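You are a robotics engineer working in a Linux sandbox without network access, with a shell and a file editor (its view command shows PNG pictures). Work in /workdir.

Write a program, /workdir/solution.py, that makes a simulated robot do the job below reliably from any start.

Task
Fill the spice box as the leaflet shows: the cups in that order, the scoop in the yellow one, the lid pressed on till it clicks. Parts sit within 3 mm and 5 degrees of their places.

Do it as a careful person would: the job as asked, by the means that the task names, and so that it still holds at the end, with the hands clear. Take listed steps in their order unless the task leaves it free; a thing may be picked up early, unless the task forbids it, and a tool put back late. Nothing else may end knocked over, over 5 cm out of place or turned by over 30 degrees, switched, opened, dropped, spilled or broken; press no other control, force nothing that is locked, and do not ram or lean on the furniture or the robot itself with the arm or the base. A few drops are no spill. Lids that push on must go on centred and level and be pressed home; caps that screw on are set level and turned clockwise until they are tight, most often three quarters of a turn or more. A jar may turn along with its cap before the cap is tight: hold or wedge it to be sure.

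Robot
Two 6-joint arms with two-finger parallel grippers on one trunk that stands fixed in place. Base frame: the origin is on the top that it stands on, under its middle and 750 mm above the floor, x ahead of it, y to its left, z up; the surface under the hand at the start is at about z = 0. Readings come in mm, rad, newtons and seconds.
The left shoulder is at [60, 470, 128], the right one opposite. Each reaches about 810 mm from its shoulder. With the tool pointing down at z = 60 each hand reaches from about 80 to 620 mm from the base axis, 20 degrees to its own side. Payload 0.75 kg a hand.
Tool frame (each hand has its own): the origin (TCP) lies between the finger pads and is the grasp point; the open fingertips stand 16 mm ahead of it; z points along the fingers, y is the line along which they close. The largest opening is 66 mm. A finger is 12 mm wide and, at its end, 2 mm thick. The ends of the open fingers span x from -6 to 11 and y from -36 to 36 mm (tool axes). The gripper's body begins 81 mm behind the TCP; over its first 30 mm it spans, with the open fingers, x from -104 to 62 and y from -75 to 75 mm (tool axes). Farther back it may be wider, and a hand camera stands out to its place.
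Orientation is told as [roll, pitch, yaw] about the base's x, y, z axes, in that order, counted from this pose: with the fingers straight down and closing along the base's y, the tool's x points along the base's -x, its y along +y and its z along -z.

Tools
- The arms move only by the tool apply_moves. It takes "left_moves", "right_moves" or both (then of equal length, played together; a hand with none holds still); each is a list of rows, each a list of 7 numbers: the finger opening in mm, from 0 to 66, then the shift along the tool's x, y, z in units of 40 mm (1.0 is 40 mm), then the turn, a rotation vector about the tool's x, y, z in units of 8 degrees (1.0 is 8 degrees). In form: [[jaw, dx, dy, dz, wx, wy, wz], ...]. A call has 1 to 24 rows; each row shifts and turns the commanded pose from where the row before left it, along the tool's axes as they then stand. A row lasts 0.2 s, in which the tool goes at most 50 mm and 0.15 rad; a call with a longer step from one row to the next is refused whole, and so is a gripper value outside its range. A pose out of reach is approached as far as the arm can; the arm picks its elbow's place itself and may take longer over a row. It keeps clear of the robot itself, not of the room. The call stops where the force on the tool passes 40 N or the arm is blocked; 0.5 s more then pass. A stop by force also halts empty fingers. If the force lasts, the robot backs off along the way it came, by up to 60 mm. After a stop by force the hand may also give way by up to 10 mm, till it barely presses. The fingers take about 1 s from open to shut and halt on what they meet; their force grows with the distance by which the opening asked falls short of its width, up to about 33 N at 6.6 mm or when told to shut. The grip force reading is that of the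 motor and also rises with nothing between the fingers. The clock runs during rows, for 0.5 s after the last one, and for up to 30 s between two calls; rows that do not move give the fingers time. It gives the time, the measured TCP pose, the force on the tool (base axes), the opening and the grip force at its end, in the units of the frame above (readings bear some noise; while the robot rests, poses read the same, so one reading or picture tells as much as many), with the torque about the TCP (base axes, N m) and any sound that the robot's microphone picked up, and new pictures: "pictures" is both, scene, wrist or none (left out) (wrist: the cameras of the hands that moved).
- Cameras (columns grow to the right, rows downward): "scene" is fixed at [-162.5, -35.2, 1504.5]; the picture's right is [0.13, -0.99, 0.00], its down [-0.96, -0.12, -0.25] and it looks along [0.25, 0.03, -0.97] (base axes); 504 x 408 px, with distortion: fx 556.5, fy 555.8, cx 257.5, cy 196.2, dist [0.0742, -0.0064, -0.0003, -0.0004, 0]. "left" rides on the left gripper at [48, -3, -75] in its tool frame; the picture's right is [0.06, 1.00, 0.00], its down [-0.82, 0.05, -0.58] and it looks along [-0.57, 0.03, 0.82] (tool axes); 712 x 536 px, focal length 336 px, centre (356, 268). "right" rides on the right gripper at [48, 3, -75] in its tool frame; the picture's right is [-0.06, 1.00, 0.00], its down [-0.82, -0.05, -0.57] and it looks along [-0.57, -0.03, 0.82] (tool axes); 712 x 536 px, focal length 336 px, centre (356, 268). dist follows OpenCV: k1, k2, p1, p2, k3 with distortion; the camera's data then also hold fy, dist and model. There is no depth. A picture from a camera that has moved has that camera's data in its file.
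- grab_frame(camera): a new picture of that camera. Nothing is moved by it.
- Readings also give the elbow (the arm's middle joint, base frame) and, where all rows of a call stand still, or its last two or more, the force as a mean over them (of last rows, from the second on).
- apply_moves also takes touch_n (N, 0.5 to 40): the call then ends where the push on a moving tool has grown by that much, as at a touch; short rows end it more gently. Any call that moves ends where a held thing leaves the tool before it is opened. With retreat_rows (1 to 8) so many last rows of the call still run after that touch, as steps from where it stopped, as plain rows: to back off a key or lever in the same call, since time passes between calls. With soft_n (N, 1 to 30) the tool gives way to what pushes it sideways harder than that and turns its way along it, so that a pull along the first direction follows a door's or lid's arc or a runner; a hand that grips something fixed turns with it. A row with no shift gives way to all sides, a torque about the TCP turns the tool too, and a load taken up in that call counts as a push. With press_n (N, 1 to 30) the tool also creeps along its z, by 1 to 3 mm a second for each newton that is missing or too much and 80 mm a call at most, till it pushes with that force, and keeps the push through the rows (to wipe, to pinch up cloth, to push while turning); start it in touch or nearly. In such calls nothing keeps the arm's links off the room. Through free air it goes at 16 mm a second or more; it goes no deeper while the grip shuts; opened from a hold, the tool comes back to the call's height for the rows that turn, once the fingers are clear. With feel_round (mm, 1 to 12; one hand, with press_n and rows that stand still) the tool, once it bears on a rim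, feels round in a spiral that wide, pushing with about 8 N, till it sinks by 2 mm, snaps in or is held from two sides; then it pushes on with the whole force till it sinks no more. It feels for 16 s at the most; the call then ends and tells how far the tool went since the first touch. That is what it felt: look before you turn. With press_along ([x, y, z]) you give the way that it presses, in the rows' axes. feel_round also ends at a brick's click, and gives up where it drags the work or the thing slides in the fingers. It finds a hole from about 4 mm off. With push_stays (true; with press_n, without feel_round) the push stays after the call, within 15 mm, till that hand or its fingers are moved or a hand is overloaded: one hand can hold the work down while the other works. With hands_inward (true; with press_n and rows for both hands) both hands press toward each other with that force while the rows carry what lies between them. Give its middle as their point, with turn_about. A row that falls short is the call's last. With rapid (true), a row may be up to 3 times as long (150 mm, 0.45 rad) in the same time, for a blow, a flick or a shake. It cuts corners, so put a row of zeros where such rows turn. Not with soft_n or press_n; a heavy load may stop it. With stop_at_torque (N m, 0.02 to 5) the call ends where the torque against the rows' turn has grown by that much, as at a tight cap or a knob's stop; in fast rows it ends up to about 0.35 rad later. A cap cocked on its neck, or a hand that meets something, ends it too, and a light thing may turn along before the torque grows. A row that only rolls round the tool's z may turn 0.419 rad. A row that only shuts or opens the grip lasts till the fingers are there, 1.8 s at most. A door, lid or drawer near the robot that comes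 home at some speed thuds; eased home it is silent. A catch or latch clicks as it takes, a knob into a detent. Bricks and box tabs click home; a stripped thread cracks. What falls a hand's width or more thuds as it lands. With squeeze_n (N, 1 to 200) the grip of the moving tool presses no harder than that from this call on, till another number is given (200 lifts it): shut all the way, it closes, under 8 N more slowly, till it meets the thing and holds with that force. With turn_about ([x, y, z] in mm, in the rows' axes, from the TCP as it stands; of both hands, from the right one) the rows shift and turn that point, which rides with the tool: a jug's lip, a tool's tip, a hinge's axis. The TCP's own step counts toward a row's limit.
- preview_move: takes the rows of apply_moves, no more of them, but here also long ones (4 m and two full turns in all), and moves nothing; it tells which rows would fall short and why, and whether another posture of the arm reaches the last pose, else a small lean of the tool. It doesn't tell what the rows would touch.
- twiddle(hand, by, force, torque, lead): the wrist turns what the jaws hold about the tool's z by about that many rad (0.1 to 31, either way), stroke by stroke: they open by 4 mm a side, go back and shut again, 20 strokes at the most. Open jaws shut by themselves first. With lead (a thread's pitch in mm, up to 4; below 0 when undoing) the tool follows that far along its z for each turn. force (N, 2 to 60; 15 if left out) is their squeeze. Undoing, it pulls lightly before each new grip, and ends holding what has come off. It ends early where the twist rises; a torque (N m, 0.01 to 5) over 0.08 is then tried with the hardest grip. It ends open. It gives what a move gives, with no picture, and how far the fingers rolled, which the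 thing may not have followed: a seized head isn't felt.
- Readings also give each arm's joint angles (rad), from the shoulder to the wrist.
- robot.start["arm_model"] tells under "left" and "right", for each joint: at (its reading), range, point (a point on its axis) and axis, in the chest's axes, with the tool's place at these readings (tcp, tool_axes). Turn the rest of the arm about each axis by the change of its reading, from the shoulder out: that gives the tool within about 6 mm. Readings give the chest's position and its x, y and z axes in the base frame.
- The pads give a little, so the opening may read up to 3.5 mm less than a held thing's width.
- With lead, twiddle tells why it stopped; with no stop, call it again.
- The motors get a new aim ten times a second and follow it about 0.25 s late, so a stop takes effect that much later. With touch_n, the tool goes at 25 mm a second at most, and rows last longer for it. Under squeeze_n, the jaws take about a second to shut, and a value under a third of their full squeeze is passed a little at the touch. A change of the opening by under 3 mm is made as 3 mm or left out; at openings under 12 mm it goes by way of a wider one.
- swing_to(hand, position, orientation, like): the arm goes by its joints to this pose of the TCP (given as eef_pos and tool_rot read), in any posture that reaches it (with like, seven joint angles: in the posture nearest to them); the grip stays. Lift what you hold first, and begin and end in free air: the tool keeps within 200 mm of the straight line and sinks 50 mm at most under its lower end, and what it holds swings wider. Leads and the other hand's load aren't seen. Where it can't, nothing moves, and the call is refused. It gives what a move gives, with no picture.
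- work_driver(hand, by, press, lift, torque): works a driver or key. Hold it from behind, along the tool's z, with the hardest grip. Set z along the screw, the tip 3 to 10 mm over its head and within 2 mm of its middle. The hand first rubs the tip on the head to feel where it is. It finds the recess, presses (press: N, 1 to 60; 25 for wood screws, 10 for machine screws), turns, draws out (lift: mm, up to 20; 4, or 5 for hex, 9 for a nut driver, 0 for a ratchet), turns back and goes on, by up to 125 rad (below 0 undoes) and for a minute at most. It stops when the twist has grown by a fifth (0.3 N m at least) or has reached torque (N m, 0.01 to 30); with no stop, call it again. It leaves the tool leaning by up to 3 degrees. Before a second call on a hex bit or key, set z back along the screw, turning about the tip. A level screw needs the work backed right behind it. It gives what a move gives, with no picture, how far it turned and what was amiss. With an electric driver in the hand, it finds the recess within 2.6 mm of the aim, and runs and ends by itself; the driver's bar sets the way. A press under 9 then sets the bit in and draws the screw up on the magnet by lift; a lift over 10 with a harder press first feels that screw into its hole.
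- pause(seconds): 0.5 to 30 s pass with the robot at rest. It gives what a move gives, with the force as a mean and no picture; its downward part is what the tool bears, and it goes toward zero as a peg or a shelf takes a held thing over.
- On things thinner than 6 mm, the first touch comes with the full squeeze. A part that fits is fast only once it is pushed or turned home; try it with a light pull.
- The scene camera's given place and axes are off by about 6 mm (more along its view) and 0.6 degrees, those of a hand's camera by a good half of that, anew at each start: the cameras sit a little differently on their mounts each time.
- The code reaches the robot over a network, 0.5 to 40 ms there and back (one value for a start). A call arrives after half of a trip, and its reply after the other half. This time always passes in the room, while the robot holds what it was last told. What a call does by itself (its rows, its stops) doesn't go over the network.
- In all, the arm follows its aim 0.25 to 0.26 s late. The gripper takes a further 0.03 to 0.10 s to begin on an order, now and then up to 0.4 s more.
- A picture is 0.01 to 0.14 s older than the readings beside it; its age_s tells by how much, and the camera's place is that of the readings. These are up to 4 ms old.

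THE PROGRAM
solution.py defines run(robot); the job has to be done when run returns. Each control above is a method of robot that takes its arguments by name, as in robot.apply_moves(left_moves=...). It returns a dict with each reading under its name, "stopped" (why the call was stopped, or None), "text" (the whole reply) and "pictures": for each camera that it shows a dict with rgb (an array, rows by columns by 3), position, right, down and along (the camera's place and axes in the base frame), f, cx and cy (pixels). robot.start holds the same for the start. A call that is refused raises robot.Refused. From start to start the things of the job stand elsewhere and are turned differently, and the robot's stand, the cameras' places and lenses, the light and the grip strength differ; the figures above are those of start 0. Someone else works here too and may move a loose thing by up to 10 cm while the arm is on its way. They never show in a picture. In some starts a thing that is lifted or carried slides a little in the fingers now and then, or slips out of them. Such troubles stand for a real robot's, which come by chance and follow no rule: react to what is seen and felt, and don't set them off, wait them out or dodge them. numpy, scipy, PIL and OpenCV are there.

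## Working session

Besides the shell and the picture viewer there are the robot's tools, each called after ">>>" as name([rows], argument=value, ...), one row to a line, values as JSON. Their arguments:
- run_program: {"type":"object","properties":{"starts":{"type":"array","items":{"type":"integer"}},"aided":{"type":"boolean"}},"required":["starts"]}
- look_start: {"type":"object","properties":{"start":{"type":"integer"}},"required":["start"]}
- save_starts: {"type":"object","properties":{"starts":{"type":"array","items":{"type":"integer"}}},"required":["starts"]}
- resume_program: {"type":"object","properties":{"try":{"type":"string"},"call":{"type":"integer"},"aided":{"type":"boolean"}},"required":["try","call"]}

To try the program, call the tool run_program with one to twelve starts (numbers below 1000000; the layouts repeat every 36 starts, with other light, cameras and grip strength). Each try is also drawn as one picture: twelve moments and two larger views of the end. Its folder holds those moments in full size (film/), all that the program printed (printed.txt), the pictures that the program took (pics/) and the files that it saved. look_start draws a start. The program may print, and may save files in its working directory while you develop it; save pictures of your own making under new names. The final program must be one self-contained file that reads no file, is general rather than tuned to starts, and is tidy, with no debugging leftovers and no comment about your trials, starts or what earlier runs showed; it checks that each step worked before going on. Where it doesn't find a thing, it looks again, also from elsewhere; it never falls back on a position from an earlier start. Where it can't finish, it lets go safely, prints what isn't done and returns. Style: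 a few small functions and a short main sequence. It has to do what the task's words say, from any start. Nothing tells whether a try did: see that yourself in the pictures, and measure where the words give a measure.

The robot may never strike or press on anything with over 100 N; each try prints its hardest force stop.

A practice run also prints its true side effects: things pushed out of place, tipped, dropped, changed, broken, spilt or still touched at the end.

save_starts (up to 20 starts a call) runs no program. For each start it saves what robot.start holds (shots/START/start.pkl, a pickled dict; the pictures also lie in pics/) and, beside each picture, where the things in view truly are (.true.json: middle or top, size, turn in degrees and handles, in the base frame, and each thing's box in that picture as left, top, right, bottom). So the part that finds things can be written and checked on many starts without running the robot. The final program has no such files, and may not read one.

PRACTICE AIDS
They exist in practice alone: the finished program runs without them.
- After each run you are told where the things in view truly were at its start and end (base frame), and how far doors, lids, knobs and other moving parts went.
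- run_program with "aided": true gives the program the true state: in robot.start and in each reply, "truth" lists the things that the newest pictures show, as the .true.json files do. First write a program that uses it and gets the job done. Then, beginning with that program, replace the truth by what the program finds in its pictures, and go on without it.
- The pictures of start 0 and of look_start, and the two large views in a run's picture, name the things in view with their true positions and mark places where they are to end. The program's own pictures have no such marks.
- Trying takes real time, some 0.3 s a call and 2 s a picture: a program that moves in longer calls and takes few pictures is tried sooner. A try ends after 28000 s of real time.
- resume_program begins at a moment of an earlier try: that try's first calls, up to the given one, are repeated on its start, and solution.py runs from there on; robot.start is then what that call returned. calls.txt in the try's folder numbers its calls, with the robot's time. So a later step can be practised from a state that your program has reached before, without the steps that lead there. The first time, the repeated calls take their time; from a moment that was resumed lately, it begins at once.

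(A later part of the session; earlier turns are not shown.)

```bash
cd /workdir; wc -l src/*.py; cat src/p1_head.py src/p2_arm.py
```

```text
  113 src/p1_head.py
  168 src/p2_arm.py
  299 src/p3_view.py
  107 src/p4_plan.py
  472 src/p5_job.py
 1159 total
"""Fill the spice box as its leaflet shows, then press the lid on.

The hand cameras survey the table; the rims seen in those pictures also calibrate both arms.
Each part is then found again, picked, lined up with the box by eye, set down and inspected.
Lengths are in mm, angles in rad, and places in the robot's base frame.
"""
from collections import Counter, namedtuple
from itertools import product

import cv2
import numpy as np
from scipy.spatial.transform import Rotation

UP = np.array([0., 0., 1.])
TOOL_DOWN = np.diag([-1., 1., -1.])

# The leaflet: the cups in their order, each with its bearing (degrees) from the box's middle.
SLOTS = {'turmeric': None, 'cardamom': -120, 'salt': -60, 'chilli': 0, 'cumin': 60, 'mustard': 120, 'lentil': 180}
RING_RADIUS = 57.25
SCOOP_YAW = -np.pi / 2
SEAT = {'cup': 4., 'scoop': 31., 'lid': 34.}      # height of a part's foot in the filled box

# Circular edges of each kind of thing, as (radius, half width, height above its foot). Tins are only to be kept clear of.
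RIMS = {'cup': [(27., .75, 40.)], 'box': [(87.3, .75, 45.3)], 'lid': [(92.25, 0., 14.3), (78., 0., 14.3)],
        'tin': [(47.3, .75, 45.3)]}
SIZE = {'cup': (28., 40.), 'box': (89., 46.), 'lid': (92.5, 36.), 'scoop': (23., 10.), 'tin': (48., 46.)}      # radius, height

# Colour of each spice against the steel top: log red/green, log green/blue, log brightness.
SPICES = {'turmeric': (.32, .98, -.1), 'cardamom': (-.12, .54, -.1), 'salt': (.02, .02, 0.), 'chilli': (.86, .08, -.8),
          'cumin': (.26, .32, -.4), 'mustard': (.06, -.01, -1.), 'lentil': (.58, .55, -.3)}

Pose = namedtuple('Pose', 'place yaw')      # place of a part's foot; yaw is None where any way round will do


class Trouble(Exception):
    """A step went wrong; it may be tried again."""


class OutOfReach(Trouble):
    """The arm can't get to a pose."""


class Failure(Exception):
    """The job can't be finished."""


def kind_of(name):
    return 'cup' if name in SLOTS else name


# ---------------------------------------------------------------- geometry

def about_z(a):
    return np.array([[np.cos(a), -np.sin(a), 0], [np.sin(a), np.cos(a), 0], [0, 0, 1]])


def about_y(a):
    return np.array([[np.cos(a), 0, np.sin(a)], [0, 1, 0], [-np.sin(a), 0, np.cos(a)]])


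def turn(vector):
    return cv2.Rodrigues(np.asarray(vector, float))[0]


def turn_between(axes, other):
    """The rotation vector, in the first axes, that takes them to the other."""
    return Rotation.from_matrix(axes.T @ other).as_rotvec()


def tool_axes(yaw, lean, roll=0.):
    """Fingers down, camera looking toward yaw, the gripper's body leaning that way by lean and sideways by roll."""
    return about_z(yaw) @ turn([roll, 0, 0]) @ about_y(lean) @ TOOL_DOWN


def heading(a):
    return np.array([np.cos(a), np.sin(a), 0.])


def wrap(a):
    return (a + np.pi) % (2 * np.pi) - np.pi


def at_height(p, z):
    return np.array([p[0], p[1], z], float)


def apart(p, q):
    return np.hypot(p[0] - q[0], p[1] - q[1])


UPPER_ARM, FOREARM, HAND = np.array([59.55, 0., 300.]), 300., 199.7


def forward(q):
    """Tool place (from the shoulder) and axes at the joint angles q."""
    upper = about_z(q[0]) @ about_y(q[1])
    fore = upper @ about_y(q[2])
    axes = fore @ about_z(q[3]) @ about_y(q[4]) @ about_z(q[5])
    return upper @ UPPER_ARM + FOREARM * fore[:, 2] + HAND * axes[:, 2], axes


def inverse(place, axes):
    """Joint angles, elbow up, for a tool place (from the shoulder) and axes."""
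    wrist = place - HAND * axes[:, 2]
    length, crank = np.linalg.norm(UPPER_ARM), np.arctan2(UPPER_ARM[0], UPPER_ARM[2])
    bend = np.arccos(np.clip((wrist @ wrist - length ** 2 - FOREARM ** 2) / (2 * length * FOREARM), -1, 1))
    waist = np.arctan2(wrist[1], wrist[0])
    shoulder = (np.arctan2(np.hypot(*wrist[:2]), wrist[2]) - crank
                - np.arctan2(FOREARM * np.sin(bend), length + FOREARM * np.cos(bend)))
    rest = (about_z(waist) @ about_y(shoulder + bend + crank)).T @ axes
    return np.array([waist, shoulder, bend + crank, np.arctan2(rest[1, 2], rest[0, 2]),
                     np.arccos(np.clip(rest[2, 2], -1, 1)), np.arctan2(rest[2, 1], -rest[2, 0])])

# ---------------------------------------------------------------- arms

STIFFNESS = np.array([450, 450, 220, 60, 60, 60])      # of the joints, in N m per rad


def lead(q, way):
    """How far the command has to be ahead of the joints for them to go this way against weight and friction."""
    reach = np.hypot(*forward(q)[0][:2])
    sag, friction = np.array([[0, -4 - .048 * reach, -3, 0, 0, 0], [2.5, 6 + .028 * reach, 4, 2, 2, 2]]) / 1e3
    return sag + friction * way


class Arm:
    """One arm: its readings, its calibration, and moves that allow for the friction in its joints."""

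    def __init__(self, robot, name):
        self.robot, self.name, self.reading = robot, name, robot.start
        self.side = 1 if name == 'left' else -1
        self.shoulder = np.array([60., 470. * self.side, 128.])
        self.errors = np.zeros(15)
        (place, axes), (eye, eye_axes) = self.read_pose(), camera_pose(robot.start['pictures'][name])
        self.mount = axes.T @ (eye - place), axes.T @ eye_axes
        self.aim, self.aim_sure = self.joints(), False      # the joints' command
        self.way = np.zeros(6)                              # which way each joint was last sent
        self.opening, self.held_width, self.heard = 66., None, ''

    def read(self, key):
        return self.reading[f'{self.name}_{key}']

    def read_pose(self):
        return np.array(self.read('eef_pos')), Rotation.from_euler('xyz', self.read('tool_rot')).as_matrix() @ TOOL_DOWN

    def joints(self):
        """The joint readings, refined by the pose reading."""
        q = np.delete(self.read('joint angles'), 2) * [-self.side, 1, 1, -self.side, 1, -self.side]
        (place, axes), (read_place, read_axes) = forward(q), self.read_pose()

        def change(other_place, other_axes):
            return np.r_[(other_place - place) / .12, turn_between(axes, other_axes) / 6e-4]

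        jacobian = np.array([change(*forward(q + step)) * 1e4 for step in np.eye(6) / 1e4])
        return q + np.linalg.solve(jacobian @ jacobian.T + np.eye(6) / 4.5e-4 ** 2,
                                   jacobian @ change(read_place - self.shoulder, read_axes))

    def pose(self, q=None):
        """Where the tool truly is, now or at the joint readings q."""
        place, axes = forward((self.joints() if q is None else q) + self.errors[:6])
        return place + self.shoulder + self.errors[6:9], axes

    def point(self, ahead, q=None):
        """Where a point given in tool axes is."""
        place, axes = self.pose(q)
        return place + axes @ ahead

    def solve(self, place, axes):
        return inverse(place - self.shoulder - self.errors[6:9], axes) - self.errors[:6]

    def camera(self, q, errors):
        place, axes = forward(q + errors[:6])
        eye = place + self.shoulder + errors[6:9] + axes @ (self.mount[0] + errors[9:12])
        return eye, axes @ turn(errors[12:]) @ self.mount[1]

    def look(self):
        self.reading = self.robot.pause(seconds=.5)
        return View(self, self.robot.grab_frame(camera=self.name)['pictures'][self.name])

    def rows(self, aim):
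        """Rows that take the command to the joint angles aim."""
        (start, axes), (end, end_axes) = forward(self.aim), forward(aim)
        self.aim, spin = aim, turn_between(axes, end_axes)
        n = int(max(np.linalg.norm(end - start) / 49, np.linalg.norm(spin) / .148)) + 1
        return [[self.opening, *(end - start) @ axes @ turn(spin * k / n) / (40 * n), *np.degrees(spin) / (8 * n)]
                for k in range(n)]

    def play(self, rows, wait=1, **options):
        """Run rows; raises Trouble at a stop or when the held part is gone."""
        rows = np.array(rows + [[self.opening] + [0] * 6] * wait, float).tolist()
        for first in range(0, len(rows), 24):
            self.reading = self.robot.apply_moves(**{f'{self.name}_moves': rows[first:first + 24]}, **options)
            self.heard += str(self.reading.get('heard') or '')
            lost = self.held_width is not None and self.read('finger_gap') < self.held_width - 3.5
            if self.reading['stopped'] or lost or any('out of reach' in key for key in self.reading):
                self.aim, self.aim_sure = self.joints(), False
                self.held_width = None if lost or 'left the tool' in str(self.reading['stopped']) else self.held_width
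                if self.reading['stopped'] or lost:
                    raise Trouble(self.reading['stopped'] or 'the part slipped out')
                raise OutOfReach('the arm does not get there')

    def follow(self, path, insist=False):
        """Go through the joint angles of path; with insist, the command keeps what it was ahead beyond the usual."""
        q, rows = self.joints(), []
        extra = (self.aim - q - lead(q, self.way)) * insist
        for goal in path:
            way = np.where(np.abs(goal - q) > 5e-4, np.sign(goal - q), self.way)
            extra[1] *= way[1] == self.way[1]
            q, self.way = goal, way
            rows += self.rows(goal + lead(goal, way) + extra)
        self.play(rows)

    def path(self, place, axes, count=None, bulge=0., timing=1., step=30.):
        """Joint angles along a line to a pose; bulge bends it sideways, and timing above 1 turns the tool late."""
        here, start, end = self.pose()[0], self.joints(), self.solve(place, axes)
        way = place - here
        count = count or int(1.4 * max((np.linalg.norm(way) + abs(bulge)) / step, np.abs(end - start).max() / .14)) + 2
        aside = np.cross(UP, way) / (np.hypot(*way[:2]) + 1e-6)
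        path = []
        for done in np.sin(np.linspace(0, np.pi / 2, count + 1)[1:]) ** 2:
            turned = done ** timing if timing >= 1 else 1 - (1 - done) ** (1 / timing)
            point = here + way * done + aside * bulge * np.sin(np.pi * done)
            path.append(self.solve(point, self.pose(start + (end - start) * turned)[1]))
        return path

    def move(self, place, axes, step=30.):
        self.follow(self.path(place, axes, step=step))

    def rise(self, height, step=15.):
        place, axes = self.pose()
        self.move(place + height * UP, axes, step)

    def glide(self, goal, axes, ahead=np.zeros(3), level=.7, high=1., step=8.):
        """Take the point ahead (tool axes) to goal in short, corrected steps; gives False if something is in the way.

        It goes down only while it is over the goal, and leaves small corrections to the elbow and the wrist.
        """
        for _ in range(10 + int(abs(goal[2] - self.point(ahead)[2]) / step * 2)):
            q = self.joints()
            here = self.point(ahead, q)
            miss, pressed = goal - here, here[2] - self.point(ahead, self.aim - lead(q, self.way))[2]
            off = np.hypot(*miss[:2])
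            if pressed > 7 and self.aim_sure or self.read('force')[2] > 18:
                self.follow([q])
                break
            if off < level and abs(miss[2]) < high:
                break
            miss[:2] *= off > level / 2
            miss[2] = np.clip(miss[2], -step * (off < 2 * level), step) * (abs(miss[2]) >= high)
            change = self.solve(here + miss - axes @ ahead, axes) - q
            change *= np.abs(change) > [.005, .012 * (change[1] * self.way[1] < 0), 9, 9, 9, .01]
            jacobian = np.array([self.point(ahead, q + joint) - here for joint in np.eye(6) / 1e3]).T * 1e3
            change[2:5] = np.linalg.solve(jacobian[:, 2:5], miss - jacobian @ change)
            self.follow([q + change / 2, q + change], insist=True)
        return self.point(ahead)[2] < goal[2] + 3 + high

    def press(self, q, force):
        """Lean down with about this force on what the tool touches at the joint angles q."""
        here = self.pose(q)[0]
        levers = np.array([here[2] - self.pose(q + joint)[0][2] for joint in np.eye(6) / 1e3])
        self.way[1:3] = 1
        self.play(self.rows(q + lead(q, self.way) + force * levers / STIFFNESS), 3)

    def grip(self, opening, squeeze=200):
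        self.opening, self.held_width, self.heard = opening, None, ''
        self.play([], 2, squeeze_n=squeeze)

    def renew_aim(self):
        """After a stop the command is only roughly known; this sets it outright. For free air only."""
        if self.aim_sure:
            return
        aim = self.joints() + lead(self.joints(), 0)
        place, axes = forward(aim)
        try:
            self.reading = self.robot.swing_to(
                hand=self.name, position=(place + self.shoulder).tolist(), like=self.read('joint angles'),
                orientation=Rotation.from_matrix(axes @ TOOL_DOWN).as_euler('xyz').tolist())
            self.aim, self.aim_sure = aim, True
        except self.robot.Refused:
            pass
```

```bash
cd /workdir; cat src/p3_view.py src/p4_plan.py
```

```text
# ---------------------------------------------------------------- pictures

# Outline of one finger as the hand camera sees it (tool axes, y from the pad).
FINGER = np.array([[-9, 0, -58], [-7, -.5, 17], [8, -.5, 17], [8, 4, 17], [17, 24, -30], [17, 150, -30], [-9, 150, -58]])
Outline = namedtuple('Outline', 'points across width')
Fit = namedtuple('Fit', 'place turned score seen pixels used weights')


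class View:
    """A hand camera's picture, placed by its arm's present calibration."""

    def __init__(self, arm, picture):
        self.arm, self.q, self.gap = arm, arm.joints(), arm.read('finger_gap')
        self.rgb, self.f, self.middle = picture['rgb'], picture['f'], np.array([picture['cx'], picture['cy']]) - .5
        self.update()

    def update(self):
        """Place the camera, and mark as free what the fingers don't cover."""
        self.place, self.axes = self.arm.camera(self.q, self.arm.errors)
        place, axes = self.arm.pose(self.q)
        free = np.ones(self.rgb.shape[:2], np.uint8)
        for side in (1, -1):
            finger = self.project(place + (FINGER + [0, self.gap / 2, 0]) * [1, side, 1] @ axes.T)
            cv2.fillPoly(free, [finger.astype(np.int32)], 0)
        self.free = cv2.erode(free, np.ones((7, 7)), borderValue=0)
        self.white = np.median(self.rgb[::4, ::4][self.free[::4, ::4] > 0], axis=0)

    def project(self, points):
        local = (points - self.place) @ self.axes
        return local[..., :2] / np.maximum(local[..., 2:], 1e-3) * self.f + self.middle

    def rays(self, pixels):
        return np.c_[(pixels - self.middle) / self.f, np.ones(len(pixels))]

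    def sample(self, image, pixels, mode=cv2.INTER_LINEAR):
        return cv2.remap(image, np.atleast_3d(pixels).reshape(len(pixels), -1, 2).astype(np.float32), None, mode)

    def shows(self, points):
        return self.sample(self.free, self.project(points), cv2.INTER_NEAREST).squeeze() > 0

    def hide(self, points):
        """Leave out what lies behind a solid with these corners."""
        cv2.fillConvexPoly(self.free, cv2.convexHull(self.project(points).clip(-1e4, 1e4).astype(np.int32)), 0)

    def tint(self, colours):
        """Colours in the terms of SPICES."""
        red, green, blue = np.moveaxis(np.log((colours + 8.) / (self.white + 8.)), -1, 0)
        return np.stack([red - green, green - blue, green], -1)

    def plan(self, centre, half, step):
        """The picture redrawn as a level square round centre: colours, places and what is in sight."""
        ticks = np.arange(-half, half + step / 2, step)
        places = centre + np.stack(np.meshgrid(ticks, ticks, 0., indexing='ij'), -1)[:, :, 0]
        steep = np.hypot(*(places - self.place)[..., :2].T).T < 2 * (self.place[2] - centre[2])
        return self.sample(self.rgb, self.project(places)).astype(np.float32), places, self.shows(places) & steep


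def camera_pose(picture):
    axes = Rotation.from_matrix(np.c_[picture['right'], picture['down'], picture['along']]).as_matrix()
    return np.array(picture['position'], float), axes


def outline(*parts):
    """Points round the rims of (kind, place) parts."""
    points, across, width = [], [], []
    for kind, place in parts:
        for radius, half, height in RIMS[kind]:
            out = np.array([heading(a) for a in np.linspace(0, 2 * np.pi, 48 if kind == 'cup' else 96, endpoint=False)])
            points.append(place + radius * out + height * UP)
            across.append(out)
            width.append(np.full(len(out), half))
    return Outline(np.vstack(points), np.vstack(across), np.concatenate(width))


def scoop_outline(yaw):
    """Points round the scoop's bowl and along its handle, which points toward yaw."""
    bowl = np.array([heading(a) for a in np.linspace(.7, 2 * np.pi - .7, 40)])
    sides = [([x, 4 * side, 7.5], [0, side, 0]) for x in np.linspace(1, 19, 14) for side in (1, -1)]
    points, across = np.array(sides + [([21.5, y, 7.5], [1, 0, 0]) for y in np.linspace(-2, 2, 8)]).transpose(1, 0, 2)
    points, across = np.vstack([[-12.5, 0, 10] + 10 * bowl, points]), np.vstack([bowl, across])
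    return Outline(points @ about_z(yaw).T, across @ about_z(yaw).T, np.zeros(len(points)))


def lookup(table, offsets):
    """Row by row, the table's value so many pixels from its middle (two columns a pixel)."""
    column = np.clip(2 * offsets + table.shape[1] // 2, 0, table.shape[1] - 1.001)
    low, rows = column.astype(int), np.arange(len(table))
    return table[rows, low] + (table[rows, low + 1] - table[rows, low]) * (column - low)


def rim_evidence(view, pixels, normals, half_width, reach):
    """For each pixel, how much the picture looks like a rim at each offset along its normal."""
    offsets = np.arange(-reach - 4, reach + 4.1, .5)
    lines = pixels[:, None] + normals[:, None] * offsets[:, None]
    beside = normals[:, None, ::-1] * [-1, 1]
    colours = sum(view.sample(view.rgb, lines + k * beside, cv2.INTER_CUBIC).astype(float) for k in range(-2, 3)) / 5
    slope = 2 * np.sqrt((np.gradient(colours, axis=1) ** 2).mean(-1))
    offsets = offsets[8:-8]
    inner, outer = (lookup(slope, offsets[:, None] + k * half_width).T for k in (-1, 1))
    sharp = np.sqrt(inner) + np.sqrt(outer) + 2 * (inner * outer) ** .25
    return offsets, (inner / (inner + 8) + outer / (outer + 8)) / 2, sharp


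def guesses(offsets, evidence, jacobian, prior):
    """The most promising moves of an outline, from random samples of the evidence's peaks."""
    smooth = cv2.GaussianBlur(evidence, (0, 1), offsets[-1] / 15 + .5)
    smooth -= cv2.blur(smooth, (21, 1))
    smooth[:, [0, -1]] = 0
    peaks = np.where((smooth > np.roll(smooth, 1, 1)) & (smooth >= np.roll(smooth, -1, 1)), smooth.clip(0), 0) ** 2 + 1e-12
    freedom = max(2, (np.abs(jacobian).max(0) > .5).sum())
    drawn = np.random.default_rng(0).choice(peaks.size, (600, freedom), p=peaks.ravel() / peaks.sum())
    rows, columns = np.unravel_index(drawn, peaks.shape)
    part = jacobian[rows].transpose(0, 2, 1)
    moves = np.linalg.solve(part @ jacobian[rows] + np.eye(len(prior)) / 2,
                            part @ offsets[columns][..., None] - prior[:, None] / 2)[..., 0]
    moves[0] = 0
    merit = lookup(smooth, moves @ jacobian.T).mean(1) - .002 * ((moves + prior) ** 2).sum(1)
    return moves[np.argsort(-merit)[:6]]


def polish(move, offsets, evidence, sharp, jacobian, prior):
    """Pull a guess onto the nearest rim points; gives its merit, the move, the points' offsets and weights."""
    rows = np.arange(len(sharp))
    for scale in (1.5, 1., 1.):
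        near = np.exp(-(offsets - (jacobian @ move)[:, None]) ** 2 / (8 * scale ** 2))
        k = np.argmax(sharp * near, 1).clip(2, len(offsets) - 3)
        k += np.sign(sharp[rows, k + 1] - sharp[rows, k - 1]).astype(int) * (
            np.maximum(sharp[rows, k + 1], sharp[rows, k - 1]) > sharp[rows, k])
        before, top, after = sharp[rows, k - 1], sharp[rows, k], sharp[rows, k + 1]
        found = offsets[k] + np.clip((after - before) / np.maximum(2 * top - after - before, 1e-6), -1, 1) / 4
        for _ in range(3):
            weights = evidence[rows, k] ** 2 / (1 + ((found - jacobian @ move) / (.4 * scale)) ** 2)
            move = np.linalg.solve(jacobian.T * weights @ jacobian + np.eye(len(move)) / 10,
                                   jacobian.T * weights @ found - prior / 10)
    agreed = evidence[rows, k] / (1 + ((found - jacobian @ move) / .7) ** 2)
    return agreed.mean() - .004 * ((move + prior) ** 2).sum(), move, found, weights


def fit(view, shape, place, spread, reach=8):
    """Match an outline near place; spread is how far it may shift (level, up), tip and turn."""
    spread, state = np.array(spread, float)[[0, 0, 1, 2, 2, 3]], np.zeros(6)
    pivot = shape.points.mean(0)

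    def drawn(state, nudge=0.):
        move = state * spread
        return view.project((shape.points + nudge - pivot) @ turn(move[3:]).T + pivot + place + move[:3])

    for window in (reach, 4):
        pixels = drawn(state)
        normals = (drawn(state, np.cross(UP, shape.across)) - pixels)[:, ::-1] * [1, -1]
        normals /= np.linalg.norm(normals, axis=1, keepdims=True) + 1e-9
        scale = np.abs(((drawn(state, shape.across) - pixels) * normals).sum(1))
        half_width = np.where(shape.width > 0, np.hypot(scale * shape.width, .6), 0).clip(0, 3.9)
        seen = view.sample(view.free, pixels, cv2.INTER_NEAREST).ravel() > 0
        if seen.sum() < 16:
            return Fit(place, np.zeros(3), 0., 0., None, None, None)
        jacobian = np.array([((drawn(state + d) - pixels) * normals).sum(1) * 1e3 for d in np.eye(6) / 1e3]).T[seen]
        offsets, evidence, sharp = rim_evidence(view, pixels[seen], normals[seen], half_width[seen], window)
        starts = guesses(offsets, evidence, jacobian, state) if window > 4 else [np.zeros(6)]
        score, move, found, weights = max((polish(m, offsets, evidence, sharp, jacobian, state) for m in starts),
                                          key=lambda result: result[0])
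        state = state + move
    shift, turned = np.split(state * spread, 2)
    return Fit(place + shift + pivot - turn(turned) @ pivot, turned, score, seen.mean(),
               pixels[seen] + normals[seen] * found[:, None], seen, np.sqrt(weights) * scale[seen])


def ring_peaks(view, kind, floor):
    """Places at height floor where the picture has edges like the rims of this kind of part."""
    height = floor + RIMS[kind][0][2]
    drop = view.place[2] - height
    step = drop / (190 if kind == 'cup' else 120)
    colours, places, seen = view.plan(at_height(view.place + .7 * drop * view.axes[:, 2], height), 1.4 * drop, step)
    colours = cv2.GaussianBlur(colours, (0, 0), .7)
    slope = np.gradient(colours, axis=0) + 1j * np.gradient(colours, axis=1)
    doubled = (slope ** 2).mean(-1)
    seen = cv2.erode(seen.astype(np.float32), np.ones((3, 3)))
    edges = doubled / (np.abs(doubled) + 12) * seen
    ticks = np.arange(-(RIMS[kind][0][0] // step) - 4, RIMS[kind][0][0] // step + 5) * step
    spoke = ticks[:, None] + 1j * ticks
    band = sum(np.exp(-((np.abs(spoke) - radius) / step) ** 2) for radius, _, _ in RIMS[kind])
    kernel = band / band.sum() * np.exp(2j * np.angle(spoke))
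    match = cv2.filter2D(edges.real, -1, kernel.real) + cv2.filter2D(edges.imag, -1, kernel.imag)
    match /= np.maximum(cv2.filter2D(seen, -1, np.abs(kernel), borderType=cv2.BORDER_CONSTANT), .6)
    count, spacing = {'cup': (9, 21), 'tin': (10, 7)}.get(kind, (2, 21))
    peaks = (match == cv2.dilate(match, np.ones((spacing, spacing)))) & (match > .2)
    return [at_height(p, floor) for p in places[peaks][np.argsort(-match[peaks])[:count]]]


def spice_in(view, match):
    """The spice whose colour fills a matched rim, if any."""
    middle = view.project(match.place + 40 * UP)
    inside = middle + (match.pixels - middle) * np.linspace(.2, .8, 5)[:, None, None]
    tint = view.tint(np.median(view.sample(view.rgb, inside).reshape(-1, 3), axis=0))
    misfit = {name: np.linalg.norm((tint - colour) * [1, 1, .2]) for name, colour in SPICES.items()}
    name = min(misfit, key=misfit.get)
    return name if misfit[name] < .25 else None


def scoop_blobs(view, floor):
    """Poses of red-brown patches of the scoop's size and shape, for a scoop lying at height floor."""
    drop = view.place[2] - floor - 5
    step = drop / 300
    colours, places, seen = view.plan(at_height(view.place + .5 * drop * view.axes[:, 2], floor + 5), 1.2 * drop, step)
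    tint = view.tint(cv2.GaussianBlur(colours, (0, 0), .8))
    wood = (tint[..., 0] - .6 * tint[..., 1] > .12) & seen
    count, labels, stats, _ = cv2.connectedComponentsWithStats(wood.astype(np.uint8))
    for label in range(1, count):
        if not 330 < stats[label, cv2.CC_STAT_AREA] * step ** 2 < 950:
            continue
        points = places[labels == label][:, :2]
        axis = np.linalg.eigh(np.cov(points.T))[1][:, 1]
        along = (points - points.mean(0)) @ axis
        if (along ** 3).sum() < 0:
            axis, along = -axis, -along
        if 37 < np.ptp(along) < 56 and np.ptp(points @ [-axis[1], axis[0]]) < 32:
            middle = points.mean(0) + axis * (along.max() + along.min()) / 2
            yield Pose(at_height(middle, floor), np.arctan2(axis[1], axis[0]))


Sighting = namedtuple('Sighting', 'name pose view match')


def sight(view, kind, floor=0., spread=(4, 2.5, .01, 0), least=.52):
    """The parts of one kind that a picture shows standing at height floor."""
    if kind == 'scoop':
        for pose in scoop_blobs(view, floor):
            match = fit(view, scoop_outline(pose.yaw), pose.place, (1.5, .2, 0, .05), 5)
            if match.score > least and match.seen > .7:
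                yield Sighting(kind, Pose(match.place, pose.yaw + match.turned[2]), view, match)
        return
    for place in ring_peaks(view, kind, floor):
        match = fit(view, outline((kind, np.zeros(3))), place, spread, 7 if kind == 'cup' else 14)
        if match.score > least and match.seen > (.65 if kind == 'cup' else .5):
            name = spice_in(view, match) if kind == 'cup' else kind
            if name:
                yield Sighting(name, Pose(match.place, None), view, match)


def sight_all(view, wanted=None):
    """All parts that a picture shows on the table, and those of the wanted one's kind in the box."""
    floors = [(kind, 0.) for kind in SIZE] + [(kind, z) for kind, z in SEAT.items() if kind == kind_of(wanted)]
    return [s for kind, floor in floors for s in sight(view, kind, floor, least={'cup': .45, 'scoop': .33}.get(kind, .52))]


def track(view, name, pose):
    """A part's pose, if the picture shows it close to where it is expected."""
    kind = kind_of(name)
    if kind == 'scoop':
        poses = [s.pose for s in sight(view, kind, pose.place[2], least=.27)]
        return next((found for found in poses if apart(found.place, pose.place) < 12), None)
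    match = fit(view, outline((kind, np.zeros(3))), pose.place, (2, .7, 0, 0), 12)
    if match.score > .31 and match.seen > .45 and (kind != 'cup' or spice_in(view, match) == name):
        return Pose(match.place, pose.yaw)


def agreeing(sightings, name, within):
    """The best supported group of one part's sightings that lie close together."""
    own = [s for s in sightings if s.name == name]
    groups = [[s for s in own if apart(s.pose.place, seed.pose.place) < within] for seed in own]
    return max(groups, key=lambda group: sum((s.match.score - .25) ** 2 for s in group), default=[])


# ---------------------------------------------------------------- calibration

# What each of an arm's errors is expected to be within: joint zeros, base shift, camera shift, camera turn.
ERROR_SPREAD = np.array([.025, .008, .008, .05, .025, .05, 5, 5, 1.5, 3, 3, 3, .005, .005, .005])


def rim_misses(sighting, shape, errors, centre):
    """By how many pixels the rim points of a sighting miss the outline round centre."""
    view, match = sighting.view, sighting.match
    eye, axes = view.arm.camera(view.q, errors)
    rays, model = view.rays(match.pixels) @ axes.T, centre + shape.points[match.used]
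    points = eye + rays * (model[:, 2:] - eye[2]) / rays[:, 2:]
    return ((points - model) * shape.across[match.used]).sum(1) * match.weights


def calibrate(arms, groups):
    """Set both arms' errors so that all sightings of each part agree with one rim standing on the table."""
    shapes = [outline((kind_of(group[0].name), np.zeros(3))) for group in groups]
    centres = [np.median([s.pose.place[:2] for s in group], axis=0) for group in groups]
    state = np.concatenate([arm.errors for arm in arms] + centres)
    prior = np.concatenate([ERROR_SPREAD ** -2] * 2 + [np.full(2 * len(groups), 1e-9)])
    for scale in (30, 15, 8, 4, 2, 1, 1, 1):
        matrix, slope = np.diag(prior), prior * state
        for k, group in enumerate(groups):
            for sighting in group:
                own = np.r_[15 * arms.index(sighting.view.arm) + np.arange(15), 30 + 2 * k, 31 + 2 * k]
                misses, *shifted = [rim_misses(sighting, shapes[k], x[:15], at_height(x[15:], 0))
                                    for x in state[own] + 1e-5 * np.eye(18, 17, -1)]
                jacobian = (shifted - misses) * 1e5
                weight = 12 / len(misses) / (1 + (misses ** 2).mean() / scale ** 2) ** 2
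                matrix[np.ix_(own, own)] += weight * jacobian @ jacobian.T
                slope[own] += weight * jacobian @ misses
        state -= np.linalg.solve(matrix, slope)
    arms[0].errors, arms[1].errors = state[:15], state[15:30]


# ---------------------------------------------------------------- planning

Grasp = namedtuple('Grasp', 'arm kind flip lean roll')
Plan = namedtuple('Plan', 'cost grasp pick_yaw put_yaw target')

# For each kind of grasp ('ends' is along the scoop, 'rim' inside a cup): the opening on the way there and on the part,
# the height of the fingertips above the part's foot, and the squeeze in N.
OPENING = {'cup': 66., 'scoop': 24., 'ends': 58., 'lid': 48., 'rim': 28.}
GRIP_WIDTH = {'cup': 54.6, 'scoop': 7.2, 'ends': 44., 'lid': 23., 'rim': 44.}
TIP_HEIGHT = {'cup': 29., 'scoop': 1.5, 'ends': 1.5, 'lid': 21.5, 'rim': 34.}
SQUEEZE = {'cup': 20, 'scoop': 20, 'ends': 14, 'lid': 200}
CARRY_HEIGHT = 66.      # of a carried part's foot
# The camera mast and the arms' bases, as upright cylinders (x, y, radius, height).
ROBOT = [(0, 0, 48, 70), (0, 0, 34, 2000), (60, 470, 114, 76), (60, -470, 114, 76), (60, 470, 65, 400), (60, -470, 65, 400)]


def grasp_pose(grasp, place, yaw):
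    """The tool's pose on a part with its foot at place. Cups are held off centre, to clear their neighbours."""
    slant = np.tan(grasp.lean)
    ahead = {'cup': 3 if grasp.flip else -3 - 9 * slant, 'lid': -5 * slant, 'rim': 1}.get(grasp.kind, 0)
    tips = place + ahead * heading(yaw) + (TIP_HEIGHT[grasp.kind] + 4 * slant + 6 * abs(grasp.roll)) * UP
    if grasp.kind == 'scoop':
        tips += (8 + 8 * abs(np.sin(grasp.flip))) * heading(yaw - grasp.flip)
    axes = tool_axes(yaw, grasp.lean, grasp.roll)
    return tips - 16 * axes[:, 2], axes


def put_axes(plan):
    return tool_axes(plan.put_yaw, plan.grasp.lean, plan.grasp.roll)


def hand_points(opening):
    """Points on the outside of the fingers, their rail, the camera and the gripper's body, in tool axes."""
    half = [(side * np.interp(-z, (-16, 42), (7, 30)), opening / 2 + np.interp(-z, (-16, 30), (3, 22)), z)
            for z in range(16, -45, -10) for side in (-1, 0, 1)]
    half += [*product((-25, 25), (50, 76), [-75]), (64, 12, -75), (48, 12, -61), *product((-50, -104), [30], [-90])]
    return np.array(half + [(x, -y, z) for x, y, z in half], float)


def strain(arm, place, axes, hand, obstacles, back):
    """How awkward a tool pose is: 0 with room to spare; above about 10 something is at its limit or touches."""
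    q, points = arm.solve(place, axes), place + hand @ axes.T
    level = np.hypot(points[:, :1] - obstacles[:, 0], points[:, 1:2] - obstacles[:, 1]) - obstacles[:, 2]
    clearance = np.maximum(level, points[:, 2:] - obstacles[:, 3]).min()
    elbow_out = arm.side * np.sin(q[0]) * (300 * np.sin(q[1]) - 25)
    behind = (points[:, 0] - .577 * points[:, 2]).max() - max(back, place[0] - 10)      # toward the leaning leaflet
    stretch = np.linalg.norm(place - HAND * axes[:, 2] - arm.shoulder)
    excess = [(stretch - 580) / 5, (abs(q[5]) - 2.75) / .05, (q[4] - 2.) / .04, (.6 - q[4]) / .05,
              (elbow_out - 90) / 6, (20 - clearance) / 6, (4 - clearance) / 2, behind / 12]
    return (np.maximum(excess, 0) ** 2).sum() + 100 * (stretch > 599)


def best_yaw(grasp, pose, obstacles, back):
    """The least awkward way to stand on a part at pose and to lift it from there: (cost, yaw)."""
    yaws = np.radians(np.arange(0, 360, 15)) if pose.yaw is None else [pose.yaw + grasp.flip]
    hand, choices = hand_points(OPENING[grasp.kind]), []
    for yaw in yaws:
        low = grasp_pose(grasp, pose.place, yaw)
        high = grasp_pose(grasp, at_height(pose.place, CARRY_HEIGHT), yaw)
        cost = max(strain(grasp.arm, *tool, hand, obstacles, back) for tool in (low, high))
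        choices.append((cost + .05 * abs(grasp.arm.solve(*low)[5]), yaw))
    return min(choices)


def grasps(arms, kind, source, target):
    """The ways to hold a part between two poses; there are more of them for a move on the open table."""
    on_table = source.place[2] == target.place[2] == 0
    holds = [(kind, 0, 0)] + [(kind, 180, 0)] * (source.yaw is not None or target.yaw is not None)
    if kind == 'scoop' and on_table:
        holds = [*product([kind], (0, 180, 30, -30, 150, -150), (0, 15, -15)), ('ends', 90, 0), ('ends', -90, 0)]
    for arm, lean, (hold, flip, roll) in product(arms, np.radians([0, 12, 24, 36][:3 + on_table]), holds):
        if max(apart(source.place, arm.shoulder), apart(target.place, arm.shoulder)) < 590 + HAND * np.sin(lean):
            yield Grasp(arm, hold, np.radians(flip), lean, np.radians(roll))


def direct_plan(choices, source, target, obstacles, back, lean_cost=6):
    """The best way from source to target, given the obstacles at each; choices are grasps with their extra costs."""
    plans = [Plan(np.inf, None, 0, 0, target)]
    for grasp, extra in choices.items():
        (pick, pick_yaw), (put, put_yaw) = (best_yaw(grasp, *end, back) for end in zip((source, target), obstacles))
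        extra += .4 * grasp.flip * (grasp.kind == 'cup') + 4 * abs(np.sin(grasp.flip)) + 15 * abs(grasp.roll)
        plans.append(Plan(pick + put + lean_cost * grasp.lean + extra, grasp, pick_yaw, put_yaw, target))
    return min(plans, key=lambda plan: plan.cost)


def free_spots(kind, obstacles, back):
    """Clear places on the table, between the robot and the leaflet, where a part may be parked."""
    room = SIZE[kind][0]
    for x, y in product(np.arange(60 + room, back - room, 35), np.arange(-315, 386, 35)):
        if (np.hypot(x - obstacles[:, 0], y - obstacles[:, 1]) - obstacles[:, 2]).min() > room + (15 if kind == 'lid' else 30):
            yield np.array([x, y, 0.])


def best_route(arm, place, axes, obstacles, back, load=None):
    """A path to a pose that keeps the hand clear, and a load of this radius from passing over things."""
    hand, routes = hand_points(66), []
    for bulge, timing in product((0, 40, -40, 90, -90), (1, 3, 1 / 3)):
        cost = abs(bulge) / 60 + .3 * (timing != 1)
        for q in arm.path(place, axes, 14, bulge, timing):
            point, its_axes = arm.pose(q)
            cost += strain(arm, point, its_axes, hand, obstacles, back) / 3
            if load:
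                cost += (np.hypot(*(obstacles[:, :2] - point[:2]).T) < obstacles[:, 2] + load + 10).sum()
        routes.append((cost, bulge, timing))
    return arm.path(place, axes, None, *min(routes)[1:])
```

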